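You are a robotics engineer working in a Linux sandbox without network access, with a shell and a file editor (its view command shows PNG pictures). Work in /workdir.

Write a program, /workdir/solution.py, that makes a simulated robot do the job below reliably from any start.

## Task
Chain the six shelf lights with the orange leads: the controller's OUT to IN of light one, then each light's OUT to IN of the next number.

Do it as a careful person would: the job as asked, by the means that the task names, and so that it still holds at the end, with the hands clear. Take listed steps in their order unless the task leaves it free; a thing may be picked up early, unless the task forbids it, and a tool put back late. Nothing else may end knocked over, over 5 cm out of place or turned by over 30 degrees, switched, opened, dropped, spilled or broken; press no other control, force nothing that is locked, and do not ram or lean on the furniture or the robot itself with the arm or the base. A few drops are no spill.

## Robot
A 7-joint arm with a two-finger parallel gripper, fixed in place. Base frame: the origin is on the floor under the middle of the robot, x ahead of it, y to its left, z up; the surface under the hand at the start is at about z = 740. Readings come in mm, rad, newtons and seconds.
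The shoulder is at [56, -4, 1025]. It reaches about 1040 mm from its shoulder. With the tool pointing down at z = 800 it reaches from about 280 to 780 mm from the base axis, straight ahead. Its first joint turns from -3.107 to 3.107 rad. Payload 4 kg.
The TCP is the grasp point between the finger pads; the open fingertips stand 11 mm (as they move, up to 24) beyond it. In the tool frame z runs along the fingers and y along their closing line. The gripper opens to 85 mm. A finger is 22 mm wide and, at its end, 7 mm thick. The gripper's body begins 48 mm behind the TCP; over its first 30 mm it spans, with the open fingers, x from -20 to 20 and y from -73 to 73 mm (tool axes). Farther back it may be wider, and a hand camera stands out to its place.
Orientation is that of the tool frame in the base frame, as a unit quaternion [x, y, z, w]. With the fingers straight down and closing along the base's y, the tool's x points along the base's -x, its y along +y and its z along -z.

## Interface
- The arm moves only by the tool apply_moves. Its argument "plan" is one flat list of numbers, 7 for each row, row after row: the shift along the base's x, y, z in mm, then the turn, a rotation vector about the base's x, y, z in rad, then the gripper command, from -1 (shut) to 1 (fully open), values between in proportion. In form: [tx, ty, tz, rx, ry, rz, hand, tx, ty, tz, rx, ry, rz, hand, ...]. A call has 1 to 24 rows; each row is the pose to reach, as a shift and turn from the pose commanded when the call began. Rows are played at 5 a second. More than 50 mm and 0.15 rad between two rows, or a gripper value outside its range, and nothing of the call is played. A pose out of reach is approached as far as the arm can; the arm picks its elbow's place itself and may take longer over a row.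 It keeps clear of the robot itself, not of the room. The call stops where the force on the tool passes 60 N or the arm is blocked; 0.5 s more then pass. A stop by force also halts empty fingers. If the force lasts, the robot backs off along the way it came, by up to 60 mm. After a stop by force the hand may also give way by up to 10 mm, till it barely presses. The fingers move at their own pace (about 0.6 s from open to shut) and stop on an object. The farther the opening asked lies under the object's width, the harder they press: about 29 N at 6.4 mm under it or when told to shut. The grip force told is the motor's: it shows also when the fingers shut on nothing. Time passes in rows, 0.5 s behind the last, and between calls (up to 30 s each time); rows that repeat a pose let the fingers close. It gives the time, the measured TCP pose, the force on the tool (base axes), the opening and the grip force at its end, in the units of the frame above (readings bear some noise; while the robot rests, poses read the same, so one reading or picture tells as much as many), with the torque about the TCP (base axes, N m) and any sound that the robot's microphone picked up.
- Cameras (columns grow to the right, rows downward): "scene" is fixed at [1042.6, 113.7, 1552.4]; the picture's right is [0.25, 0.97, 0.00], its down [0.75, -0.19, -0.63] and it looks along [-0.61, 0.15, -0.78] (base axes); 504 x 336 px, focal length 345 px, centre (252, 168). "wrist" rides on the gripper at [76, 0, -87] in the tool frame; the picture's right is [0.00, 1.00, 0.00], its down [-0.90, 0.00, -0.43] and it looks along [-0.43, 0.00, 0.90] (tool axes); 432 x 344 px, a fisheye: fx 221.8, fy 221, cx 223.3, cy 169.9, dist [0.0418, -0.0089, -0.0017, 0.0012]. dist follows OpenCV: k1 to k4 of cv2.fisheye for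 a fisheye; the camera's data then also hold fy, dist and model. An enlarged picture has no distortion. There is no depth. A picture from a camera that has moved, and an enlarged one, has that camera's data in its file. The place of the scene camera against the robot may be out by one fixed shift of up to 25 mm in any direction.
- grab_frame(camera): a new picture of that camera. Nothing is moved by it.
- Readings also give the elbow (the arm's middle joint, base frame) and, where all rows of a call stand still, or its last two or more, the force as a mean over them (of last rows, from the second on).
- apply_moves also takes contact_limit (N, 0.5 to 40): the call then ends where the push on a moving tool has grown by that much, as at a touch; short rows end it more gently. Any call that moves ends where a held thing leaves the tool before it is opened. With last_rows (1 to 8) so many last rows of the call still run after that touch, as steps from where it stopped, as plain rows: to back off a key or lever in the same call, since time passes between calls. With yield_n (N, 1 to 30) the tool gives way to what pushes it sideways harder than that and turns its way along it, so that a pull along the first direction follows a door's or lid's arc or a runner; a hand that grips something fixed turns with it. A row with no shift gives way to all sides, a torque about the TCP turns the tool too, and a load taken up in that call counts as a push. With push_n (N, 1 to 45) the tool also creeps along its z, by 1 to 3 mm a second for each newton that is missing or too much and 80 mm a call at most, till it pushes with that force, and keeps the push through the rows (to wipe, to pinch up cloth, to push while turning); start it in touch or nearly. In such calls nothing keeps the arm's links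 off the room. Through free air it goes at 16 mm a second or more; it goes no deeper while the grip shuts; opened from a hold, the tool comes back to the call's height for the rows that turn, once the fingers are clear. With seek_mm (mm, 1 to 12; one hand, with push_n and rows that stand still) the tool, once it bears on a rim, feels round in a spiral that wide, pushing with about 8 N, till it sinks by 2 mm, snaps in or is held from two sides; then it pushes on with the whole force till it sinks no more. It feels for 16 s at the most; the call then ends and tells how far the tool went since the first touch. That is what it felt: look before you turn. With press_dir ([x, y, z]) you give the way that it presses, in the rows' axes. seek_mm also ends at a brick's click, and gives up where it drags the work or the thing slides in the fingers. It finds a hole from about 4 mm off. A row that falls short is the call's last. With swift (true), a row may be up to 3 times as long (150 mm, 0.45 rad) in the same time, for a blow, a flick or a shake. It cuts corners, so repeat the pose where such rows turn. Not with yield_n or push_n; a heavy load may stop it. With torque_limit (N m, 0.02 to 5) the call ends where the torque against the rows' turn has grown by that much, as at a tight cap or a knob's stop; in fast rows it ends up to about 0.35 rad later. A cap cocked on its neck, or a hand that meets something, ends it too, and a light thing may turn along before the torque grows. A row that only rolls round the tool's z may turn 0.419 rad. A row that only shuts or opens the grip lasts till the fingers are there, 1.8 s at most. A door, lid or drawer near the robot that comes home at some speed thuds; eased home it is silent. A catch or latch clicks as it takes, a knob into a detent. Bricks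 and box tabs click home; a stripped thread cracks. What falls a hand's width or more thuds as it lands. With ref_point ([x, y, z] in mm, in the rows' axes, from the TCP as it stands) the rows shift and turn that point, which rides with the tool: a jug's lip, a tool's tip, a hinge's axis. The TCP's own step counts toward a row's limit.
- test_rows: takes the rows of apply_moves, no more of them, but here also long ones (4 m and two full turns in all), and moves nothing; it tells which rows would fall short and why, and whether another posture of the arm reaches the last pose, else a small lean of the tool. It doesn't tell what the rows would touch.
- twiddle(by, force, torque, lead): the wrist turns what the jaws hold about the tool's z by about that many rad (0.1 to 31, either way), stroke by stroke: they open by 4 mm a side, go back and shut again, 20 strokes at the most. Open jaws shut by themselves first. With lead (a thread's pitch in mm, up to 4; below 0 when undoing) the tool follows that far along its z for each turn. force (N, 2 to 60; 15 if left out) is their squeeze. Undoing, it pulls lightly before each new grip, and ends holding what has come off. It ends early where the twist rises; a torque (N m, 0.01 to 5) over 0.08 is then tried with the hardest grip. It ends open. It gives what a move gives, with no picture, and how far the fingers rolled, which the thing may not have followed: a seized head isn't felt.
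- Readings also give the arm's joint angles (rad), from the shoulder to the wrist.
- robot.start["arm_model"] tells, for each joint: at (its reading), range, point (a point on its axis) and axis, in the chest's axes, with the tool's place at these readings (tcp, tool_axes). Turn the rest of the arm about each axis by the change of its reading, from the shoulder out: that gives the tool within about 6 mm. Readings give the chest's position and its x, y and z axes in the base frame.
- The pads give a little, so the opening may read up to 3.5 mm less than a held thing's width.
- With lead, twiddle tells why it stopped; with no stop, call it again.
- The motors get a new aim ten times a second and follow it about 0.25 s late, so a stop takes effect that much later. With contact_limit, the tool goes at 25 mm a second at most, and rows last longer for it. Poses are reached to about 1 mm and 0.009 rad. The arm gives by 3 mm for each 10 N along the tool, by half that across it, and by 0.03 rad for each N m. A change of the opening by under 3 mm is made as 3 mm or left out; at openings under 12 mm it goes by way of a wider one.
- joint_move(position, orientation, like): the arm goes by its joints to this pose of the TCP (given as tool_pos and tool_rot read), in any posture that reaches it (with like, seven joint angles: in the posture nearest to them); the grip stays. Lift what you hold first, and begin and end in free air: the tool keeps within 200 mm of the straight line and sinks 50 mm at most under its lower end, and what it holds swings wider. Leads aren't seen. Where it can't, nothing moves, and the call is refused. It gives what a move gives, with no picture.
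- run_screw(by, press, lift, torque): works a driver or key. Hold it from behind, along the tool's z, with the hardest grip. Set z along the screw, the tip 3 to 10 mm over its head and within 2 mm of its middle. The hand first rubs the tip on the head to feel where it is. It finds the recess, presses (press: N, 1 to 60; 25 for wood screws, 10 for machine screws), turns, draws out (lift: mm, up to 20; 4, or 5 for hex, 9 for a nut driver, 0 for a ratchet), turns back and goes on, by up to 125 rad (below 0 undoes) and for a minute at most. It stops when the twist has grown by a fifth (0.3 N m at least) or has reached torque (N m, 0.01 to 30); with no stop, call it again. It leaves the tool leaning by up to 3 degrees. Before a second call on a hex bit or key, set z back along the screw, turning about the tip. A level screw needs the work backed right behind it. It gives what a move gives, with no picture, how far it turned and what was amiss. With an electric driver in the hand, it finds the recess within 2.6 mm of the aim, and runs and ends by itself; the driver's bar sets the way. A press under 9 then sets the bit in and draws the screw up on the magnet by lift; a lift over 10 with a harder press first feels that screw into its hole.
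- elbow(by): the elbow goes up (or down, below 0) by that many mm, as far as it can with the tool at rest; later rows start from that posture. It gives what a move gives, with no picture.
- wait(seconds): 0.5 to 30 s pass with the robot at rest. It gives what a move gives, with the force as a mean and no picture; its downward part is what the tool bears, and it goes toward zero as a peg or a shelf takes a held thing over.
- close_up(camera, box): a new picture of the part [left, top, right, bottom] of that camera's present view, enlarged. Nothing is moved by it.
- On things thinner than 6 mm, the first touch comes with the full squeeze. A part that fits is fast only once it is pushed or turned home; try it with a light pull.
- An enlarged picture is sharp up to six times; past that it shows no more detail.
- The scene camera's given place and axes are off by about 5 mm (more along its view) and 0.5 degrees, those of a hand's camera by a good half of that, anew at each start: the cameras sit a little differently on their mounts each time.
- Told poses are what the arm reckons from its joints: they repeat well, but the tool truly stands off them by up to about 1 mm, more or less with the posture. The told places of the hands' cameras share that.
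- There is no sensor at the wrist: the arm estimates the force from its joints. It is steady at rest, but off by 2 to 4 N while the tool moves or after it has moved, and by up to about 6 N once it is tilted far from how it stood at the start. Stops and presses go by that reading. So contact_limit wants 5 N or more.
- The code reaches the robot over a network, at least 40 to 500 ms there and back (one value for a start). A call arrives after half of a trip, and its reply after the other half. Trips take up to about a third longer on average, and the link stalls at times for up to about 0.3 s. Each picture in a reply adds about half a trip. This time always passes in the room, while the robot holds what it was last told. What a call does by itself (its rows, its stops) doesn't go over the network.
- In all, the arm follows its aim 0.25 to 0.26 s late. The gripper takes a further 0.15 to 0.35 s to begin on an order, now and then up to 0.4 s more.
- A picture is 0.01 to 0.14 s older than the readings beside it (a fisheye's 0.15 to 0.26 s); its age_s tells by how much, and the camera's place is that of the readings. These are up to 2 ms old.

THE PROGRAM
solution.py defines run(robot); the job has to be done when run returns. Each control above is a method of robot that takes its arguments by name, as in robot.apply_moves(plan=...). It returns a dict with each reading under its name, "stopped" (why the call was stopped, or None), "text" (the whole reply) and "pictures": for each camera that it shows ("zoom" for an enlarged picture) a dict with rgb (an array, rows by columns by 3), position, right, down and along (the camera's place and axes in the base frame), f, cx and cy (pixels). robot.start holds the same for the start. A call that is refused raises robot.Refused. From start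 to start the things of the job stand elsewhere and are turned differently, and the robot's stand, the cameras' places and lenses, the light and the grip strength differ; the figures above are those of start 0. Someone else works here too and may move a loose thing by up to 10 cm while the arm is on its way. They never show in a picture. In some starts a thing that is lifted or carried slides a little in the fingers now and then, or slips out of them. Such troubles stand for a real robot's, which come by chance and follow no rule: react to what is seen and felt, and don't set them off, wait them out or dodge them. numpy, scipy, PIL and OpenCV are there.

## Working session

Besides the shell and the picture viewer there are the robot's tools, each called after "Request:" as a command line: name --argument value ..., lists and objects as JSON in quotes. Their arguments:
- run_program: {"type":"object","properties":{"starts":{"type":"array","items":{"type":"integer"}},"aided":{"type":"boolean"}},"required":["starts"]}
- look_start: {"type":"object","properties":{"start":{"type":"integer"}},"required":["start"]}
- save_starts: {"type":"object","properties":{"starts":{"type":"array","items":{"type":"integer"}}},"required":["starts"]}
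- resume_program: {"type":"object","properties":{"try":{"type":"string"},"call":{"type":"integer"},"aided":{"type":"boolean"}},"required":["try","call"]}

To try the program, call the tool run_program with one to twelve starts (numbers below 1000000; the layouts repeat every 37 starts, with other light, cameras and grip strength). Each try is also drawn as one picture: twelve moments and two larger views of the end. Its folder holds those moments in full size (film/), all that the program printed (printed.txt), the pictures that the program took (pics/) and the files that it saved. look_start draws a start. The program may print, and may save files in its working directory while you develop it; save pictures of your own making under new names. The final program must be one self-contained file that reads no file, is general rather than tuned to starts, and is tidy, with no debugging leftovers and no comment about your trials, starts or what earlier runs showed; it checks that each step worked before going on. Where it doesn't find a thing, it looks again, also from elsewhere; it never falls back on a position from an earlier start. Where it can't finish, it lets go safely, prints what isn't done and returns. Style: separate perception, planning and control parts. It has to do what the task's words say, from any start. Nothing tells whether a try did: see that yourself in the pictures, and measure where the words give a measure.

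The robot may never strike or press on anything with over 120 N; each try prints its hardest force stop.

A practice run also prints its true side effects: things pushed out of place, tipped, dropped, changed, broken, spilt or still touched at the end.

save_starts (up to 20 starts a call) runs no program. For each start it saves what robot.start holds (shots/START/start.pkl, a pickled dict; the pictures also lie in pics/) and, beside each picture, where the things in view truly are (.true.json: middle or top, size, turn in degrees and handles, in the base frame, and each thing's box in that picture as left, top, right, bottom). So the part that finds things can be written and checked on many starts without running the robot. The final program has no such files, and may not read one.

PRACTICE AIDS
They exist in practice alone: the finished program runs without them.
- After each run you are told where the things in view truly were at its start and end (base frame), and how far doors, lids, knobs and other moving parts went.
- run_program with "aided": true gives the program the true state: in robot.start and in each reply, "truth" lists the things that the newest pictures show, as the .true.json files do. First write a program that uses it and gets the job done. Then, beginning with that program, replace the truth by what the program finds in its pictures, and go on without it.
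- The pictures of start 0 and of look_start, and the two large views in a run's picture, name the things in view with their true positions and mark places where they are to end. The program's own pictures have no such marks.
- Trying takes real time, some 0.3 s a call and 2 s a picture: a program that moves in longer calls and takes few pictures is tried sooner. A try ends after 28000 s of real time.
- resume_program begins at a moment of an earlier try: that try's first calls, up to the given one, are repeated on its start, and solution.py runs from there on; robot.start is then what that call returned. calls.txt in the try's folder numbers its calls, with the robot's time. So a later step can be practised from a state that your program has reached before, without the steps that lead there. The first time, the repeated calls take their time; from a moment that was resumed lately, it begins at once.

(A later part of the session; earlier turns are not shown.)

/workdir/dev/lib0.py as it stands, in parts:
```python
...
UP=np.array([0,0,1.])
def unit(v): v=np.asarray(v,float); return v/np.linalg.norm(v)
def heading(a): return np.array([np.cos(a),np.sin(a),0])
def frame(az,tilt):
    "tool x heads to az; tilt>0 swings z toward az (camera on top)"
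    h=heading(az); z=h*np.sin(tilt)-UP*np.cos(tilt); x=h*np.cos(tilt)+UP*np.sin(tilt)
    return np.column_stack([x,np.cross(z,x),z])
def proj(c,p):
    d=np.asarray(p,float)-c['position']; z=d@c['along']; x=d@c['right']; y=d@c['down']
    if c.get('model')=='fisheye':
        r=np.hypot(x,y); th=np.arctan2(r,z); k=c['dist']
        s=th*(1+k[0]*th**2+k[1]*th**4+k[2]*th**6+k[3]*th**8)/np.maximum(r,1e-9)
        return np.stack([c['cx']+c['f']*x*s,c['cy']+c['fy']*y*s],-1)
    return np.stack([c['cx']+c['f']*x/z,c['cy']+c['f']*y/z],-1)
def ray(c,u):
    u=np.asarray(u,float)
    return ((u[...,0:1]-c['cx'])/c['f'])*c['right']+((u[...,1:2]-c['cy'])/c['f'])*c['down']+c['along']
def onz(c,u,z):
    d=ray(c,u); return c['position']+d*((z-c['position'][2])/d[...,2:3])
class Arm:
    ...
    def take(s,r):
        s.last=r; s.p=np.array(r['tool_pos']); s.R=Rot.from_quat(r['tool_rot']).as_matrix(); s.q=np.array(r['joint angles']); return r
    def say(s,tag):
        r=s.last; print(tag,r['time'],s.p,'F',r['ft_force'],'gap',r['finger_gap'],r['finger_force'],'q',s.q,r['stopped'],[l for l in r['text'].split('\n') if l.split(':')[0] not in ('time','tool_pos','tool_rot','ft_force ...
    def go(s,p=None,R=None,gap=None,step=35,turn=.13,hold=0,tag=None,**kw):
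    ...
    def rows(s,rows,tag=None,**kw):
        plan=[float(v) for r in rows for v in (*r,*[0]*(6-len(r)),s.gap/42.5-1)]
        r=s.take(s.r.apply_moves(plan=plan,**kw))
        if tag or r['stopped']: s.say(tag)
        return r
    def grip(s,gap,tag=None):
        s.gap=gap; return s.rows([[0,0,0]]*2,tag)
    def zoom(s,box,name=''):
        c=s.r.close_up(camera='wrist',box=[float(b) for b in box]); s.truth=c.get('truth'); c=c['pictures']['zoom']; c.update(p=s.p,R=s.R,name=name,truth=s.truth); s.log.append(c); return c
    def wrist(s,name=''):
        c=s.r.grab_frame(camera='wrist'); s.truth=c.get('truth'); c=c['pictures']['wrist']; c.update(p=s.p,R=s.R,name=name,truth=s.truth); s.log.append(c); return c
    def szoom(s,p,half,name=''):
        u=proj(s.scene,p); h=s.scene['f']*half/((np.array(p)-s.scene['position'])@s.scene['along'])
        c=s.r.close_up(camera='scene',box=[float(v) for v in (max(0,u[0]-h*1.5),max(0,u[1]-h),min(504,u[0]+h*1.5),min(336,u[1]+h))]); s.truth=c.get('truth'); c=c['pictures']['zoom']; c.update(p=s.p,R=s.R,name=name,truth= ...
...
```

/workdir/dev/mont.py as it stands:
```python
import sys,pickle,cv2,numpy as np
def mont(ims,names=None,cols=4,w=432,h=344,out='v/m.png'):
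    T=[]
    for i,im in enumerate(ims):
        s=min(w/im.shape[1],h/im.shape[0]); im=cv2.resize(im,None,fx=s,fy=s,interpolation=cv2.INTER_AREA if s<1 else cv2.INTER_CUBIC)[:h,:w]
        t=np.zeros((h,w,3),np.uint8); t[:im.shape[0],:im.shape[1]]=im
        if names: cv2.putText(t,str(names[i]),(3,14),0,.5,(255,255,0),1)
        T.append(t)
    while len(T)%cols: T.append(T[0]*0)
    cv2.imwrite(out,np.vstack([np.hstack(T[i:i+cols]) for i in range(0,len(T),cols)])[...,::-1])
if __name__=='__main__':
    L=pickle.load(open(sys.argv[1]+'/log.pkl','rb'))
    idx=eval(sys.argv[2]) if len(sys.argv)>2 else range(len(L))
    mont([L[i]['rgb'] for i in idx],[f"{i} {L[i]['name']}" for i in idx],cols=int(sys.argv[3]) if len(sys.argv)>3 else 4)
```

Request:
run_program --starts '[0]' --aided true

```text
start 0: the program ran to its end; ended at 38 s after 25 calls; force stops 0; side effects: lc lead4 a is still touched; picture: runs/004_start0/film.png
truly, at the start (base frame, mm): orange lead middle [291.0, 507.0, 744.0]; orange plug middle [199.0, 395.0, 746.0], turned -39.0 degrees; orange plug middle [383.0, 618.0, 746.0], turned -39.0 degrees; orange lead middle [331.0, 235.0, 744.0]; orange plug middle [424.0, 124.0, 746.0], turned 40.0 degrees; orange plug middle [238.0, 346.0, 746.0], turned 40.0 degrees; orange lead middle [367.0, 261.0, 744.0]; orange plug middle [467.0, 157.0, 746.0], turned 44.0 degrees; orange plug middle [267.0, 366.0, 746.0], turned 44.0 degrees; orange lead middle [397.0, 282.0, 744.0]; orange plug middle [496.0, 176.0, 746.0], turned 43.0 degrees; orange plug middle [298.0, 388.0, 746.0], turned 43.0 degrees; orange lead middle [658.0, 202.0, 744.0]; orange plug middle [553.0, 103.0, 746.0], turned -47.0 degrees; orange plug middle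 [763.0, 302.0, 746.0], turned -47.0 degrees; orange lead middle [780.0, 233.0, 744.0]
truly, at the end (base frame, mm): orange lead middle [291.0, 507.0, 744.0]; orange plug middle [199.0, 395.0, 746.0], turned -39.0 degrees; orange plug middle [383.0, 618.0, 746.0], turned -39.0 degrees; orange lead middle [331.0, 235.0, 744.0]; orange plug middle [424.0, 124.0, 746.0], turned 40.0 degrees; orange plug middle [238.0, 346.0, 746.0], turned 40.0 degrees; orange lead middle [367.0, 261.0, 744.0]; orange plug middle [467.0, 157.0, 746.0], turned 44.0 degrees; orange plug middle [267.0, 366.0, 746.0], turned 44.0 degrees; orange lead middle [381.0, 301.0, 995.0]; orange plug middle [415.0, 264.0, 1065.0], turned 43.0 degrees; orange plug middle [374.0, 309.0, 853.0], turned 38.0 degrees; orange lead middle [658.0, 202.0, 744.0]; orange plug middle [553.0, 103.0, 746.0], turned -47.0 degrees; orange plug middle [763.0, 302.0, 746.0], turned -47.0 degrees; orange lead middle [780.0, 233.0, 744.0]
view 3.4 [417.7 434.5 879. ] F [0.3, -2.1, 0.6] gap 85.3 0.1 q [ 0.27  0.93 -0.78  1.31  0.18  1.07  1.47] None []
view 5.1 [489.  361.8 879.4] F [0.1, -3.2, -1.8] gap 85.3 0.1 q [ 0.12  0.97 -0.78  1.22  0.2   1.19  1.63] None []
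view 6.7 [559.6 292.8 878.5] F [1.3, -1.4, -0.4] gap 85.3 0.0 q [ 0.03  1.04 -0.76  1.03  0.23  1.36  1.77] None []
jm 20.2 [488.  184.3 845.4] F [1.8, -2.2, -3.4] gap 85.3 0.1 q [ 0.86  0.79 -0.1   1.86  1.11  1.1  -2.6 ] None []
above 22.1 [488.1 184.2 790.7] F [-0.5, -2.8, -1.0] gap 28.1 0.1 q [ 0.89  0.91 -0.07  1.86  1.17  1.03 -2.73] None ['mean force: [-0.36, -3.11, -1.42]']
at 24.1 [488.7 184.3 764.8] F [1.3, -2.5, -1.1] gap 28.1 0.0 q [ 0.88  0.98 -0.07  1.84  1.2   1.02 -2.78] None []
grip 25.8 [488.7 184.2 764.8] F [1.4, -2.6, -1.0] gap 11.9 28.5 q [ 0.88  0.98 -0.07  1.84  1.2   1.02 -2.78] None ['mean force: [1.26, -2.47, -1.21]']
lift 27.9 [488.2 184.2 825.6] F [-0.1, -3.0, -3.4] gap 11.9 28.7 q [ 0.86  0.83 -0.09  1.86  1.13  1.07 -2.65] None ['mean force: [-0.17, -2.88, -3.22]']
turn 31.9 [454.2 220.8 865.4] F [0.3, -0.9, -0.3] gap 11.9 28.7 q [-0.33  1.02 -0.9   1.49  0.09  1.18 -1.24] None ['mean force: [0.39, -0.85, -0.33]']
up 34.8 [420.  257.7 966. ] F [1.2, 0.0, -1.2] gap 11.9 28.9 q [-0.3   0.83 -0.98  1.49 -0.01  1.27 -1.36] None ['mean force: [1.06, -0.11, -1.02]']
up 37.5 [ 419.8  257.6 1085.1] F [0.5, -0.1, -2.3] gap 11.9 28.7 q [ 0.08  0.43 -0.85  1.34  0.32  1.51 -1.73] None ['mean force: [0.38, -0.09, -2.04]']
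[{'name': 'orange lead', 'centre': [381.0, 301.0, 995.0], 'corners': [[406.0, 273.0, 1080.0], [375.0, 310.0, 887.0], [373.0, 304.0, 969.0], [406.0, 273.0, 1080.0]], 'top_z': 1093.0}, {'name': 'orange plug', 'centre': [415.0, 264.0, 1065.0], 'size': [12.0, 12.0, 44.0], 'yaw': 43.0, 'tilt': 40, 'foot_top_z': [1044.0, 1086.0]}, {'name': 'orange plug', 'centre': [374.0, 309.0, 853.0], 'size': [12.0, 12.0, 44.0], 'yaw': 38.0, 'tilt': 1, 'foot_top_z': [831.0, 875.0]}]
wall 39.34595036506653
```

```bash
cd /workdir; python3 dev/mont.py runs/004_start0
```

```text
(no output)
```

View /workdir/v/m.png

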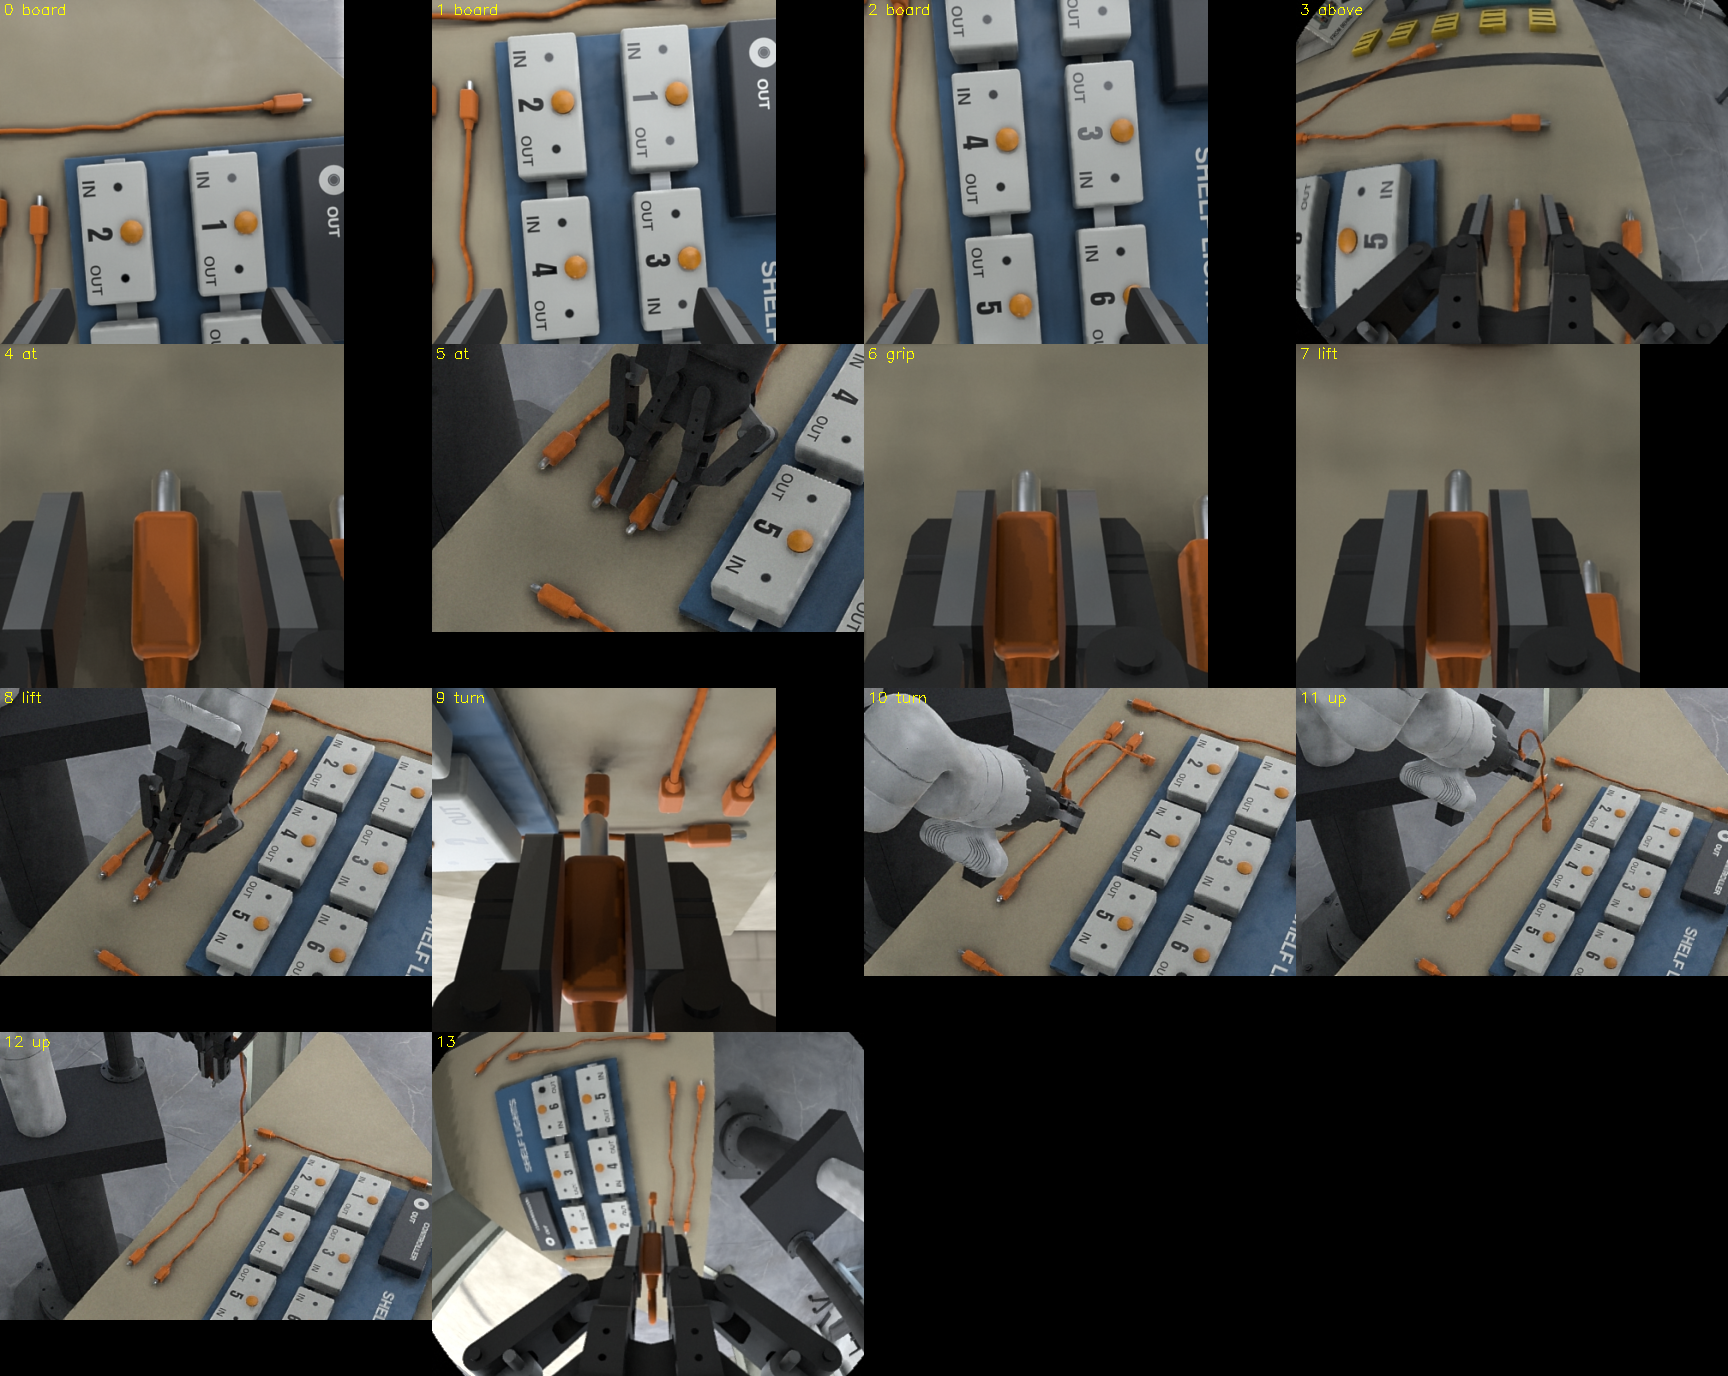

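```bash
cd /workdir; cat > dev/t1.py <<'E'
exec(open('dev/lib0.py').read())
L=pickle.load(open('runs/004_start0/log.pkl','rb'))
def tri(obs):
    A=np.zeros((3,3));b=np.zeros(3)
    for c,u in obs:
        d=unit(ray(c,u)); M=np.eye(3)-np.outer(d,d); A+=M; b+=M@c['position']
    p=np.linalg.solve(A,b); return p,[np.round(proj(c,p)-u,1) for c,u in obs]
H=[]
for c in L[:3]:
    g=c['rgb'].astype(np.float32).mean(2)
    bh=cv2.morphologyEx(g,cv2.MORPH_BLACKHAT,cv2.getStructuringElement(cv2.MORPH_ELLIPSE,(19,19)))
    n,l,st,ce=cv2.connectedComponentsWithStats((bh>35).astype(np.uint8))
    for i in range(1,n):
        x,y,w,h,ar=st[i]
        if 9<w<22 and abs(w-h)<3 and ar>.68*w*h: H.append((c,ce[i],onz(c,ce[i],766),2*np.sqrt(ar/np.pi)))
used=set()
for i,h in enumerate(H):
    if i in used: continue
    g=[j for j in range(len(H)) if np.linalg.norm(H[j][2]-h[2])<10]; used|=set(g)
    print(h[2],h[3]*224/h[0]['f'],len(g),tri([H[j][:2] for j in g]) if len(g)>1 else '')
c=L[4]; s=432/344
for u in ((167,470-344),(167,512-344),(167,658-344),(133,580-344),(199,580-344)): print(u,onz(c,np.array(u)*s,746),onz(c,np.array(u)*s,751))
print(c['R'].T@(c['position']-c['p']))
for c in (L[4],L[6],L[7],L[9]): print(c['f'],c['cx'],c['cy'],c['R'].T@c['along'],c['truth'][10])
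E
python3 dev/t1.py
```

```text
[393.05 526.9  766.  ] 7.375072533837011 2 (array([392.94, 523.48, 776.28]), [array([-0.4,  0. ]), array([ 0.5, -0. ])])
[453.3  584.62 766.  ] 10.350611410953066 2 (array([450.52, 578.77, 775.81]), [array([-0.5,  0.1]), array([ 0.5, -0.1])])
[331.95 455.4  766.  ] 7.844363495618613 2 (array([334.76, 455.31, 776.64]), [array([-0.4, -0. ]), array([0.4, 0.1])])
[471.17 565.51 766.  ] 5.7414861807067625 1 
[450.14 478.17 766.  ] 7.774009038624728 3 (array([447.32, 476.94, 776.06]), [array([-0.7, -0.1]), array([0.2, 0.1]), array([ 0.5, -0.2])])
[389.3  406.66 766.  ] 7.667267006858222 3 (array([389.23, 408.77, 776.59]), [array([-0.7, -0.1]), array([0.2, 0.2]), array([ 0.5, -0. ])])
[492.39 442.08 766.  ] 7.703012035161576 2 (array([491.1 , 439.4 , 776.01]), [array([-0.2,  0. ]), array([ 0.2, -0. ])])
[431.53 370.66 766.  ] 7.844363495618613 2 (array([433.  , 371.19, 776.2 ]), [array([-0.2,  0. ]), array([0.2, 0. ])])
[549.44 393.41 766.  ] 7.703012035161576 2 (array([545.69, 392.94, 775.81]), [array([-0.1,  0. ]), array([0.2, 0. ])])
[488.77 321.85 766.  ] 7.774009038624728 2 (array([487.63, 324.66, 776.33]), [array([-0.1,  0. ]), array([0.2, 0. ])])
[592.22 357.25 766.  ] 7.703012035161576 1 
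[531.32 285.77 766.  ] 7.738591956760062 1 
(167, 126) [511.11 162.95 746.  ] [509.83 164.27 751.  ]
(167, 168) [505.31 169.11 746.  ] [504.25 170.19 751.  ]
(167, 314) [487.24 188.28 746.  ] [486.86 188.64 751.  ]
(133, 236) [501.03 182.68 746.  ] [500.13 183.25 751.  ]
(199, 236) [492.26 174.45 746.  ] [491.69 175.34 751.  ]
[ 76.21  -0.52 -86.1 ]
907.1 217.1 83.6 [-0.43 -0.    0.9 ] {'name': 'orange plug', 'centre': [496.0, 176.0, 746.0], 'size': [12.0, 12.0, 44.0], 'yaw': 43.0, 'tilt': 90, 'foot_top_z': [740.0, 752.0]}
907.1 217.1 83.6 [-0.43 -0.    0.9 ] {'name': 'orange plug', 'centre': [496.0, 177.0, 746.0], 'size': [12.0, 12.0, 44.0], 'yaw': 43.0, 'tilt': 90, 'foot_top_z': [740.0, 752.0]}
907.1 217.1 83.6 [-0.43 -0.    0.9 ] {'name': 'orange plug', 'centre': [496.0, 177.0, 807.0], 'size': [12.0, 12.0, 44.0], 'yaw': 43.0, 'tilt': 89, 'foot_top_z': [800.0, 813.0]}
907.1 217.1 83.6 [-0.43  0.    0.9 ] {'name': 'orange plug', 'centre': [442.0, 235.0, 855.0], 'size': [12.0, 12.0, 44.0], 'yaw': 43.0, 'tilt': 0, 'foot_top_z': [834.0, 877.0]}
```

```bash
cd /workdir; cat > dev/e2.py <<'E'
T=np.radians(55)
def pick(a,robot,P,d):
    az=np.arctan2(d[1],d[0]); R=frame(az,T)
    lead=24*np.sin(T)+11*np.cos(T); low=24*np.cos(T)+11*np.sin(T)
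    G=P+UP*(low-6+1.0)+d*(12-2-lead)
    a.gap=28; a.grip(28)
    r=a.take(robot.joint_move(position=list(G+UP*120),orientation=list(Rot.from_matrix(R).as_quat()))); a.say('jm')
    a.go(G+UP*15,R,gap=28,hold=2)
    a.go(G,R,step=8,hold=1,tag='at',contact_limit=8)
    off=a.R.T@(P+d*22-a.p); off[1]=0
    a.grip(0,'grip'); a.zoom([173,150,273,250],'grip')
    a.go(G+UP*80,R,step=15)
    return off
def insert(a,robot,S,az,off):
    R=frame(az,T-np.pi/2)
    a.go(S+UP*60-R@off,R,step=15,tag='over')
    a.go(S+UP*4-R@off,R,step=15,hold=2); a.go(S+UP*3-R@off,R,hold=1,tag='pre'); a.zoom([173,150,273,250],'pre'); a.szoom(S+UP*20,50,'pre')
    print(a.truth[10:12])
    for i in range(9):
        a.rows([[0,0,-2]]*3,tag='down')
        if a.last['ft_force'][2]>30: break
    a.zoom([173,150,273,250],'in'); a.szoom(S+UP*20,50,'in'); print(a.truth[10:12])
    a.grip(28,'open')
    a.go(a.p-a.R[:,2]*60,step=15); a.go(a.p+UP*150)
    a.szoom(S+UP*20,200,'left'); print(a.truth[9:12])
def main(a,robot):
    off=pick(a,robot,np.array([496,176.5,746.]),unit([496-298,176-388,0]))
    insert(a,robot,np.array([433,371.2,776]),np.radians(-47),off)
E
cat dev/lib0.py dev/e2.py > solution.py
```

```text
(no output)
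```

Request:
run_program --starts '[0]' --aided true

```text
start 0: the program ran to its end; ended at 46 s after 27 calls; force stops 0; side effects: none; picture: runs/005_start0/film.png
truly, at the start (base frame, mm): orange lead middle [291.0, 507.0, 744.0]; orange plug middle [199.0, 395.0, 746.0], turned -39.0 degrees; orange plug middle [383.0, 618.0, 746.0], turned -39.0 degrees; orange lead middle [331.0, 235.0, 744.0]; orange plug middle [424.0, 124.0, 746.0], turned 40.0 degrees; orange plug middle [238.0, 346.0, 746.0], turned 40.0 degrees; orange lead middle [367.0, 261.0, 744.0]; orange plug middle [467.0, 157.0, 746.0], turned 44.0 degrees; orange plug middle [267.0, 366.0, 746.0], turned 44.0 degrees; orange lead middle [397.0, 282.0, 744.0]; orange plug middle [496.0, 176.0, 746.0], turned 43.0 degrees; orange plug middle [298.0, 388.0, 746.0], turned 43.0 degrees; orange lead middle [658.0, 202.0, 744.0]; orange plug middle [553.0, 103.0, 746.0], turned -47.0 degrees; orange plug middle [763.0, 302.0, 746.0], turned -47.0 degrees; orange lead middle [780.0, 233.0, 744.0]
truly, at the end (base frame, mm): orange lead middle [291.0, 507.0, 744.0]; orange plug middle [199.0, 395.0, 746.0], turned -39.0 degrees; orange plug middle [383.0, 618.0, 746.0], turned -39.0 degrees; orange lead middle [331.0, 235.0, 744.0]; orange plug middle [424.0, 124.0, 746.0], turned 40.0 degrees; orange plug middle [238.0, 346.0, 746.0], turned 40.0 degrees; orange lead middle [367.0, 261.0, 744.0]; orange plug middle [467.0, 157.0, 746.0], turned 44.0 degrees; orange plug middle [267.0, 366.0, 746.0], turned 44.0 degrees; orange lead middle [367.0, 424.0, 826.0]; orange plug middle [435.0, 373.0, 789.0], turned 43.0 degrees; orange plug middle [267.0, 433.0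, 754.0], turned 86.0 degrees; orange lead middle [658.0, 202.0, 744.0]; orange plug middle [553.0, 103.0, 746.0], turned -47.0 degrees; orange plug middle [763.0, 302.0, 746.0], turned -47.0 degrees; orange lead middle [780.0, 233.0, 744.0]
 [434.0, 371.0, 801.0], 'size': [12.0, 12.0, 44.0], 'yaw': 43.0, 'tilt': 0, 'foot_top_z': [779.0, 823.0]}, {'name': 'orange plug', 'centre': [267.0, 430.0, 756.0], 'size': [12.0, 12.0, 44.0], 'yaw': 82.0, 'tilt': 45, 'foot_top_z': [735.0, 778.0]}]
down 30.9 [445.5 358.4 815.3] F [1.9, -0.7, 0.4] gap 11.9 28.7 q [ 0.25  0.93 -0.3   1.43 -0.41  1.03 -1.03] None ['mean force: [2.02, -0.86, 0.44]']
down 32.1 [445.5 358.3 813.8] F [1.9, -1.4, 1.2] gap 11.9 28.3 q [ 0.25  0.93 -0.3   1.43 -0.41  1.03 -1.03] None ['mean force: [1.94, -1.29, 0.58]']
down 33.3 [445.9 358.7 813.4] F [1.7, -1.3, 3.3] gap 11.9 28.8 q [ 0.25  0.93 -0.3   1.43 -0.41  1.03 -1.03] None ['mean force: [1.74, -1.31, 3.21]']
down 34.5 [446.1 358.9 813.1] F [2.5, -1.2, 4.9] gap 11.9 28.9 q [ 0.25  0.93 -0.3   1.43 -0.41  1.02 -1.03] None ['mean force: [2.55, -0.97, 4.74]']
down 35.7 [446.5 360.1 810.6] F [3.1, 1.0, 4.5] gap 11.9 28.8 q [ 0.25  0.94 -0.31  1.44 -0.41  1.01 -1.02] None ['mean force: [3.24, 0.93, 4.64]']
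down 36.9 [446.5 360.  809.4] F [3.0, -0.2, 7.7] gap 11.9 28.8 q [ 0.25  0.94 -0.31  1.43 -0.41  1.02 -1.02] None ['mean force: [2.95, 0.0, 7.51]']
down 38.1 [446.6 360.  808.7] F [2.2, -0.3, 9.4] gap 11.9 28.8 q [ 0.25  0.94 -0.31  1.43 -0.41  1.02 -1.02] None ['mean force: [2.24, -0.25, 9.4]']
down 39.3 [446.7 360.3 807.1] F [1.5, 0.1, 10.4] gap 11.9 28.8 q [ 0.25  0.95 -0.31  1.43 -0.41  1.01 -1.02] None ['mean force: [1.79, 0.05, 10.42]']
down 40.5 [446.7 360.2 805.7] F [1.7, 0.0, 10.8] gap 11.9 28.4 q [ 0.25  0.95 -0.31  1.43 -0.41  1.01 -1.02] None ['mean force: [1.74, 0.05, 10.78]', 'heard: snap']
[{'name': 'orange plug', 'centre': [435.0, 373.0, 789.0], 'size': [12.0, 12.0, 44.0], 'yaw': 43.0, 'tilt': 1, 'foot_top_z': [768.0, 811.0]}, {'name': 'orange plug', 'centre': [267.0, 433.0, 754.0], 'size': [12.0, 12.0, 44.0], 'yaw': 86.0, 'tilt': 53, 'foot_top_z': [734.0, 774.0]}]
open 42.4 [446.7 360.2 805.6] F [0.6, -1.6, 1.8] gap 28.1 0.1 q [ 0.25  0.95 -0.31  1.43 -0.41  1.01 -1.01] None ['mean force: [0.71, -1.38, 1.75]']
[{'name': 'orange lead', 'centre': [367.0, 424.0, 826.0], 'corners': [[435.0, 373.0, 809.0], [293.0, 449.0, 778.0], [280.0, 442.0, 766.0], [435.0, 373.0, 814.0]], 'top_z': 858.0}, {'name': 'orange plug', 'centre': [435.0, 373.0, 789.0], 'size': [12.0, 12.0, 44.0], 'yaw': 43.0, 'tilt': 1, 'foot_top_z': [768.0, 811.0]}, {'name': 'orange plug', 'centre': [267.0, 433.0, 754.0], 'size': [12.0, 12.0, 44.0], 'yaw': 86.0, 'tilt': 53, 'foot_top_z': [734.0, 774.0]}]
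```

```bash
cd /workdir; python3 dev/mont.py runs/005_start0; head -c 1800 runs/005_start0/printed.txt
```

```text
jm 16.6 [485.3 188.  883.7] F [-1.0, -3.1, -1.8] gap 28.1 0.0 q [ 1.39  0.84  0.64  1.86  0.68  0.85 -2.24] None []
at 19.6 [485.  188.9 763.8] F [0.5, -3.2, -2.7] gap 28.1 0.1 q [ 1.36  1.11  0.59  1.83  0.66  0.67 -2.42] None []
grip 21.2 [485.  188.9 763.9] F [0.6, -3.2, -2.6] gap 11.9 28.9 q [ 1.36  1.11  0.59  1.83  0.66  0.67 -2.42] None ['mean force: [0.57, -3.17, -2.74]']
over 26.5 [445.6 357.5 874.9] F [-0.9, -1.1, -1.5] gap 11.9 28.5 q [ 0.25  0.83 -0.31  1.41 -0.4   1.13 -1.09] None []
pre 29.3 [445.5 358.1 817.5] F [1.8, -1.0, 0.3] gap 11.9 28.7 q [ 0.25  0.93 -0.3   1.43 -0.41  1.03 -1.03] None []
[{'name': 'orange plug', 'centre': [434.0, 371.0, 801.0], 'size': [12.0, 12.0, 44.0], 'yaw': 43.0, 'tilt': 0, 'foot_top_z': [779.0, 823.0]}, {'name': 'orange plug', 'centre': [267.0, 430.0, 756.0], 'size': [12.0, 12.0, 44.0], 'yaw': 82.0, 'tilt': 45, 'foot_top_z': [735.0, 778.0]}]
down 30.9 [445.5 358.4 815.3] F [1.9, -0.7, 0.4] gap 11.9 28.7 q [ 0.25  0.93 -0.3   1.43 -0.41  1.03 -1.03] None ['mean force: [2.02, -0.86, 0.44]']
down 32.1 [445.5 358.3 813.8] F [1.9, -1.4, 1.2] gap 11.9 28.3 q [ 0.25  0.93 -0.3   1.43 -0.41  1.03 -1.03] None ['mean force: [1.94, -1.29, 0.58]']
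down 33.3 [445.9 358.7 813.4] F [1.7, -1.3, 3.3] gap 11.9 28.8 q [ 0.25  0.93 -0.3   1.43 -0.41  1.03 -1.03] None ['mean force: [1.74, -1.31, 3.21]']
down 34.5 [446.1 358.9 813.1] F [2.5, -1.2, 4.9] gap 11.9 28.9 q [ 0.25  0.93 -0.3   1.43 -0.41  1.02 -1.03] None ['mean force: [2.55, -0.97, 4.74]']
down 35.7 [446.5 360.1 810.6] F [3.1, 1.0, 4.5] gap 11.9 28.8 q [ 0.25  0.94 -0.31  1.44 -0.41  1.01 -1.02] None ['mean force: [3.24, 0.93, 4.64]']
down 36.9 [446.5 360.  809.4] F [3.0, -0.2, 7.7] gap 11.9 28.8 q [ 0.25  0.94 -0.31  1.43 -0.41  1.02 -1.02] None ['mean force: [2.95, 0.0, 7.51]']
down
```

View /workdir/v/m.png

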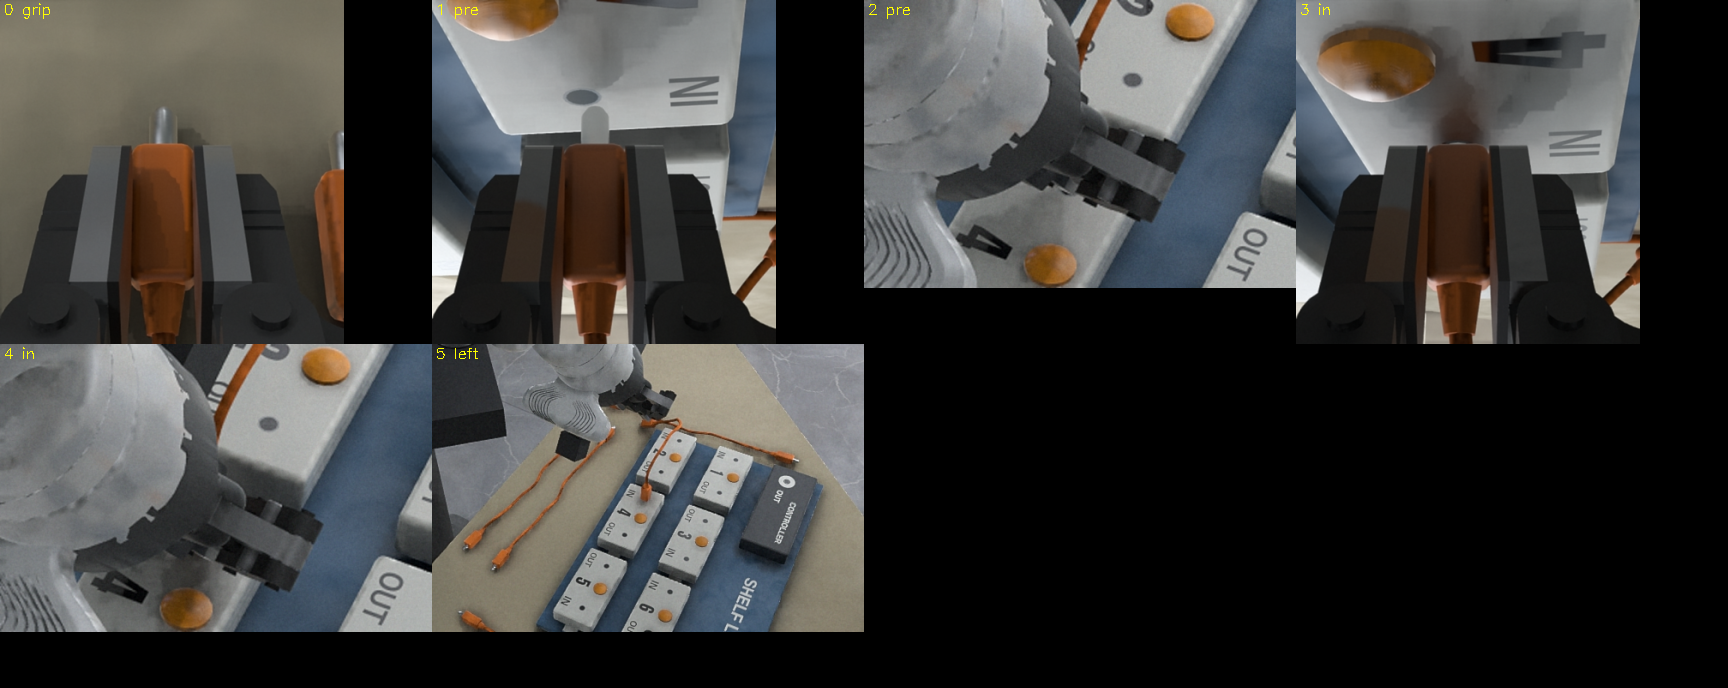

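```bash
cd /workdir
sed -i 's/^def main/def main_old/' dev/e2.py
cat > dev/e3.py <<'E'
def tr(a,i=9):
    t=a.truth; print('   top',t[i]['top_z'],'mid',t[i]['centre'],[(x['centre'],x.get('yaw'),x.get('tilt')) for x in t[i+1:i+3]])
def main(a,robot):
    off=pick(a,robot,np.array([496,176.5,746.]),unit([496-298,176-388,0]))
    az=np.radians(-47); h=heading(az)
    R=frame(az,0); Ri=frame(az,T-np.pi/2)
    a.go([400,280,1030],R,step=20)
    for B,D in (((610,440,750),150),((610,440,750),110),((610,440,750),80),((515,400,776),130),((515,400,776),90)):
        B=np.array(B,float)
        top=B+h*72+UP*218
        a.go(top+UP*40-R@off,R,step=20,hold=8); a.szoom(B+UP*100,170,'hang'); tr(a)
        a.go(top-UP*20-R@off,R,step=10)
        S=B+h*D; S[2]=779
        a.go(S-Ri@off,Ri,step=10,hold=8,tag='down'); a.szoom((B+S)/2+UP*50,110,f'D{D}'); tr(a)
        a.go(top+UP*40-R@off,R,step=20)
E
cat dev/lib0.py dev/e2.py dev/e3.py > solution.py
```

```text
(no output)
```

Request:
run_program --starts '[0]' --aided true

```text
start 0: the program ran to its end; ended at 78 s after 39 calls; force stops 0; side effects: lc lead4 a is still touched; picture: runs/006_start0/film.png
truly, at the start (base frame, mm): orange lead middle [291.0, 507.0, 744.0]; orange plug middle [199.0, 395.0, 746.0], turned -39.0 degrees; orange plug middle [383.0, 618.0, 746.0], turned -39.0 degrees; orange lead middle [331.0, 235.0, 744.0]; orange plug middle [424.0, 124.0, 746.0], turned 40.0 degrees; orange plug middle [238.0, 346.0, 746.0], turned 40.0 degrees; orange lead middle [367.0, 261.0, 744.0]; orange plug middle [467.0, 157.0, 746.0], turned 44.0 degrees; orange plug middle [267.0, 366.0, 746.0], turned 44.0 degrees; orange lead middle [397.0, 282.0, 744.0]; orange plug middle [496.0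, 176.0, 746.0], turned 43.0 degrees; orange plug middle [298.0, 388.0, 746.0], turned 43.0 degrees; orange lead middle [658.0, 202.0, 744.0]; orange plug middle [553.0, 103.0, 746.0], turned -47.0 degrees; orange plug middle [763.0, 302.0, 746.0], turned -47.0 degrees; orange lead middle [780.0, 233.0, 744.0]
truly, at the end (base frame, mm): orange lead middle [291.0, 507.0, 744.0]; orange plug middle [199.0, 395.0, 746.0], turned -39.0 degrees; orange plug middle [383.0, 618.0, 746.0], turned -39.0 degrees; orange lead middle [331.0, 235.0, 744.0]; orange plug middle [424.0, 124.0, 746.0], turned 40.0 degrees; orange plug middle [238.0, 346.0, 746.0], turned 40.0 degrees; orange lead middle [367.0, 261.0, 744.0]; orange plug middle [467.0, 157.0, 746.0], turned 44.0 degrees; orange plug middle [267.0, 366.0, 746.0], turned 44.0 degrees; orange lead middle [517.0, 398.0, 981.0]; orange plug middle [555.0, 357.0, 1052.0], turned 43.0 degrees; orange plug middle [514.0, 403.0, 840.0], turned 39.0 degrees; orange lead middle [658.0, 202.0, 744.0]; orange plug middle [553.0, 103.0, 746.0], turned -47.0 degrees; orange plug middle [763.0, 302.0, 746.0], turned -47.0 degrees; orange lead middle [780.0, 233.0, 744.0]
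 q [ 1.39  0.84  0.64  1.86  0.68  0.85 -2.24] None []
at 19.6 [485.  188.9 763.8] F [0.5, -3.2, -2.7] gap 28.1 0.1 q [ 1.36  1.11  0.59  1.83  0.66  0.67 -2.42] None []
grip 21.2 [485.  188.9 763.9] F [0.6, -3.2, -2.6] gap 11.9 28.9 q [ 1.36  1.11  0.59  1.83  0.66  0.67 -2.42] None ['mean force: [0.57, -3.17, -2.74]']
   top 1053.0 mid [563.0, 416.0, 957.0] [([600.0, 375.0, 1023.0], 43.0, 35), ([556.0, 427.0, 816.0], 39.0, 1)]
down 37.6 [649.  347.4 951.6] F [-0.3, -0.7, -1.2] gap 11.9 28.8 q [ 0.44  1.23  0.71  0.04 -0.96  1.94 -1.33] None ['out of reach, approached as far as the arm can: row 3 (row 3: joint 4 at its end (1 is at the shoulder); short by 10.0 mm and 0.017 rad)']
   top 967.0 mid [581.0, 419.0, 900.0] [([642.0, 356.0, 930.0], 43.0, 24), ([554.0, 437.0, 773.0], 40.0, 16)]
   top 979.0 mid [583.0, 420.0, 905.0] [([641.0, 361.0, 944.0], 43.0, 27), ([556.0, 436.0, 773.0], 41.0, 12)]
down 42.5 [651.4 354.9 948.6] F [-0.6, -0.2, 0.0] gap 11.9 28.9 q [ 0.45  1.23  0.71  0.04 -0.94  1.92 -1.33] None ['out of reach, approached as far as the arm can: row 3 (row 3: joint 4 at its end (1 is at the shoulder); short by 10.0 mm and 0.035 rad)']
   top 964.0 mid [584.0, 428.0, 897.0] [([645.0, 363.0, 927.0], 43.0, 25), ([555.0, 440.0, 772.0], 39.0, 22)]
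   top 977.0 mid [584.0, 427.0, 903.0] [([643.0, 367.0, 941.0], 43.0, 27), ([556.0, 438.0, 773.0], 40.0, 17)]
down 48.1 [652.4 362.8 927.6] F [-0.9, -1.5, 0.0] gap 11.9 29.2 q [ 0.44  1.27  0.86  0.03 -1.14  1.9  -1.33] None ['out of reach, approached as far as the arm can: row 5 (row 5: joint 4 at its end (1 is at the shoulder); short by 10.0 mm and 0.035 rad)']
   top 945.0 mid [584.0, 440.0, 886.0] [([645.0, 372.0, 906.0], 43.0, 22), ([554.0, 445.0, 770.0], 35.0, 37)]
   top 1082.0 mid [517.0, 397.0, 984.0] [([555.0, 357.0, 1053.0], 43.0, 38), ([508.0, 404.0, 843.0], 40.0, 2)]
down 61.0 [615.6 291.8 818. ] F [-0.6, -0.3, -0.9] gap 11.9 28.4 q [ 0.44  1.27  0.76  0.69 -1.18  1.78 -0.79] None ['mean force: [-0.5, -0.26, -0.75]']
   top 848.0 mid [514.0, 329.0, 821.0] [([604.0, 305.0, 801.0], 43.0, 7), ([485.0, 406.0, 782.0], 112.0, 90)]
   top 1080.0 mid [517.0, 399.0, 982.0] [([556.0, 357.0, 1053.0], 43.0, 42), ([510.0, 408.0, 840.0], 39.0, 3)]
down 74.7 [589.  321.4 817.9] F [-0.8, -1.2, -0.2] gap 11.9 28.9 q [ 0.52  1.23  0.76  0.82 -1.17  1.74 -0.77] None ['mean force: [-0.44, -0.65, -0.81]']
   top 871.0 mid [513.0, 405.0, 846.0] [([577.0, 334.0, 801.0], 43.0, 7), ([496.0, 422.0, 786.0], 44.0, 66)]
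```

```bash
cd /workdir; python3 dev/mont.py runs/006_start0 "[1,2,4,6,8,10]" 3; cut -c1-260 runs/006_start0/printed.txt
```

```text
jm 16.6 [485.3 188.  883.7] F [-1.0, -3.1, -1.8] gap 28.1 0.0 q [ 1.39  0.84  0.64  1.86  0.68  0.85 -2.24] None []
at 19.6 [485.  188.9 763.8] F [0.5, -3.2, -2.7] gap 28.1 0.1 q [ 1.36  1.11  0.59  1.83  0.66  0.67 -2.42] None []
grip 21.2 [485.  188.9 763.9] F [0.6, -3.2, -2.6] gap 11.9 28.9 q [ 1.36  1.11  0.59  1.83  0.66  0.67 -2.42] None ['mean force: [0.57, -3.17, -2.74]']
   top 1053.0 mid [563.0, 416.0, 957.0] [([600.0, 375.0, 1023.0], 43.0, 35), ([556.0, 427.0, 816.0], 39.0, 1)]
down 37.6 [649.  347.4 951.6] F [-0.3, -0.7, -1.2] gap 11.9 28.8 q [ 0.44  1.23  0.71  0.04 -0.96  1.94 -1.33] None ['out of reach, approached as far as the arm can: row 3 (row 3: joint 4 at its end (1 is at the shoulder); short by 10.0 mm and 0.017 rad)']
   top 967.0 mid [581.0, 419.0, 900.0] [([642.0, 356.0, 930.0], 43.0, 24), ([554.0, 437.0, 773.0], 40.0, 16)]
   top 979.0 mid [583.0, 420.0, 905.0] [([641.0, 361.0, 944.0], 43.0, 27), ([556.0, 436.0, 773.0], 41.0, 12)]
down 42.5 [651.4 354.9 948.6] F [-0.6, -0.2, 0.0] gap 11.9 28.9 q [ 0.45  1.23  0.71  0.04 -0.94  1.92 -1.33] None ['out of reach, approached as far as the arm can: row 3 (row 3: joint 4 at its end (1 is at the shoulder); short by 10.0 mm and 0.035 rad)']
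   top 964.0 mid [584.0, 428.0, 897.0] [([645.0, 363.0, 927.0], 43.0, 25), ([555.0, 440.0, 772.0], 39.0, 22)]
   top 977.0 mid [584.0, 427.0, 903.0] [([643.0, 367.0, 941.0], 43.0, 27), ([556.0, 438.0, 773.0], 40.0, 17)]
down 48.1 [652.4 362.8 927.6] F [-0.9, -1.5, 0.0] gap 11.9 29.2 q [ 0.44  1.27  0.86  0.03 -1.14  1.9  -1.33] None ['out of reach, approached as far as the arm can: row 5 (row 5: joint 4 at its end (1 is at the shoulder); short by 10.0 mm and 0.035 rad)']
   top 945.0 mid [584.0, 440.0, 886.0] [([645.0, 372.0, 906.0], 43.0, 22), ([554.0, 445.0, 770.0], 35.0, 37)]
   top 1082.0 mid [517.0, 397.0, 984.0] [([555.0, 357.0, 1053.0], 43.0, 38), ([508.0, 404.0, 843.0], 40.0, 2)]
down 61.0 [615.6 291.8 818. ] F [-0.6, -0.3, -0.9] gap 11.9 28.4 q [ 0.44  1.27  0.76  0.69 -1.18  1.78 -0.79] None ['mean force: [-0.5, -0.26, -0.75]']
   top 848.0 mid [514.0, 329.0, 821.0] [([604.0, 305.0, 801.0], 43.0, 7), ([485.0, 406.0, 782.0], 112.0, 90)]
   top 1080.0 mid [517.0, 399.0, 982.0] [([556.0, 357.0, 1053.0], 43.0, 42), ([510.0, 408.0, 840.0], 39.0, 3)]
down 74.7 [589.  321.4 817.9] F [-0.8, -1.2, -0.2] gap 11.9 28.9 q [ 0.52  1.23  0.76  0.82 -1.17  1.74 -0.77] None ['mean force: [-0.44, -0.65, -0.81]']
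   top 871.0 mid [513.0, 405.0, 846.0] [([577.0, 334.0, 801.0], 43.0, 7), ([496.0, 422.0, 786.0], 44.0, 66)]
```

View /workdir/v/m.png

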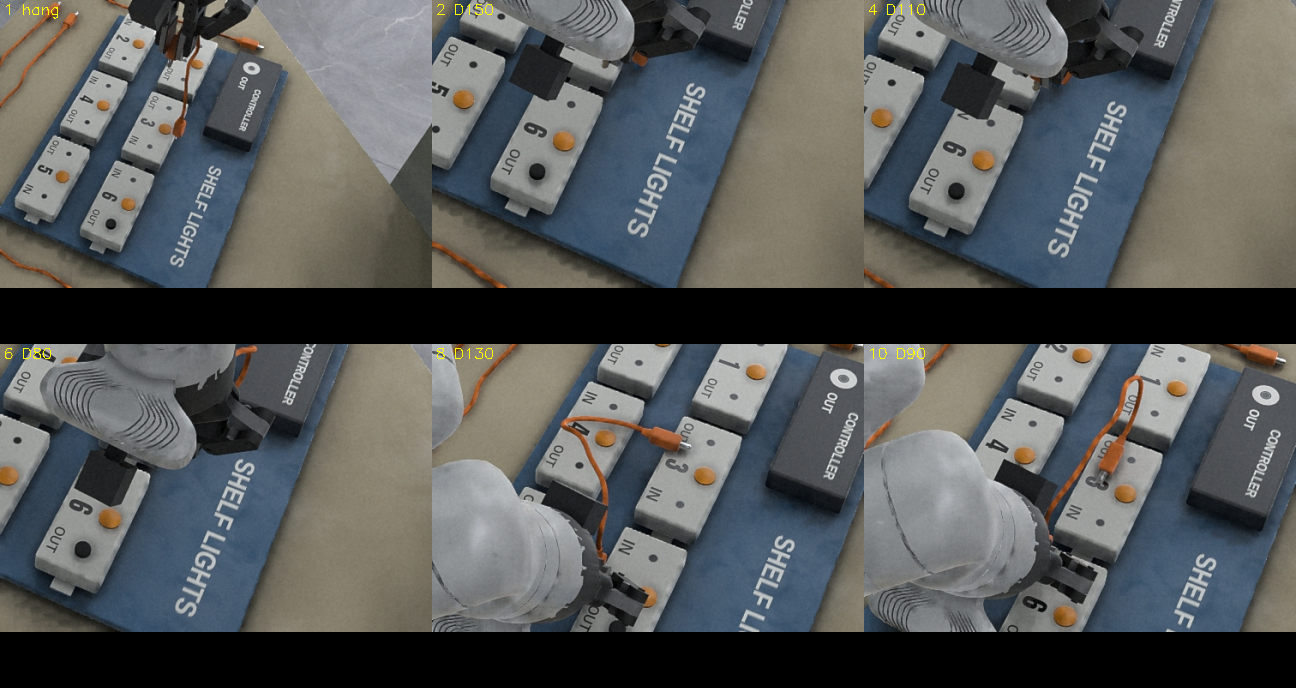

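```bash
cd /workdir
cat > dev/e4.py <<'E'
def main(a,robot):
    t=[x for x in robot.start['truth'] if 'plug' in x['name']]
    k=1
    P=np.array(t[k]['centre']); d=unit(P-t[k-1]['centre']); az=np.arctan2(d[1],d[0])
    a.grip(28)
    a.take(robot.joint_move(position=list(P+UP*150),orientation=list(Rot.from_matrix(frame(az,.5)).as_quat()))); a.say('jm')
    for deg,fw in ((55,2),(40,3),(48,5),(59,0)):
        T=np.radians(deg); R=frame(az,T)
        lead=24*np.sin(T)+11*np.cos(T); low=24*np.cos(T)+11*np.sin(T)
        G=P+UP*(low-6+1.0)+d*(12-fw-lead)
        a.go(G+UP*40,R,gap=28); a.go(G+UP*15,R,hold=2)
        a.go(G,R,step=8,hold=1,tag='at',contact_limit=8)
        a.grip(0); a.zoom([181,172,265,256],f'grip{deg}')
        G=a.p.copy(); R=a.R.copy()
        a.go(G+UP*50-d*20,R,step=15)
        a.go(G+UP*70-d*70,frame(az,0),step=15,hold=2); a.zoom([181,172,265,256],f'up{deg}'); a.szoom(a.p-UP*20,60,'s')
        a.go(G+UP*30,R,step=15); a.go(G,R,step=8,contact_limit=8); a.grip(28); a.go(G+UP*40,R); a.wrist()
        t=[x for x in a.truth if 'plug' in x['name']]
        x=min(t,key=lambda x:np.linalg.norm(x['centre']-P)); P=np.array(x['centre']); print(x)
        az2=np.radians(x['yaw']+90); az=az+(az2-az+np.pi/2)%np.pi-np.pi/2; d=heading(az)
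E
cat dev/lib0.py dev/e4.py > solution.py
```

```text
(no output)
```

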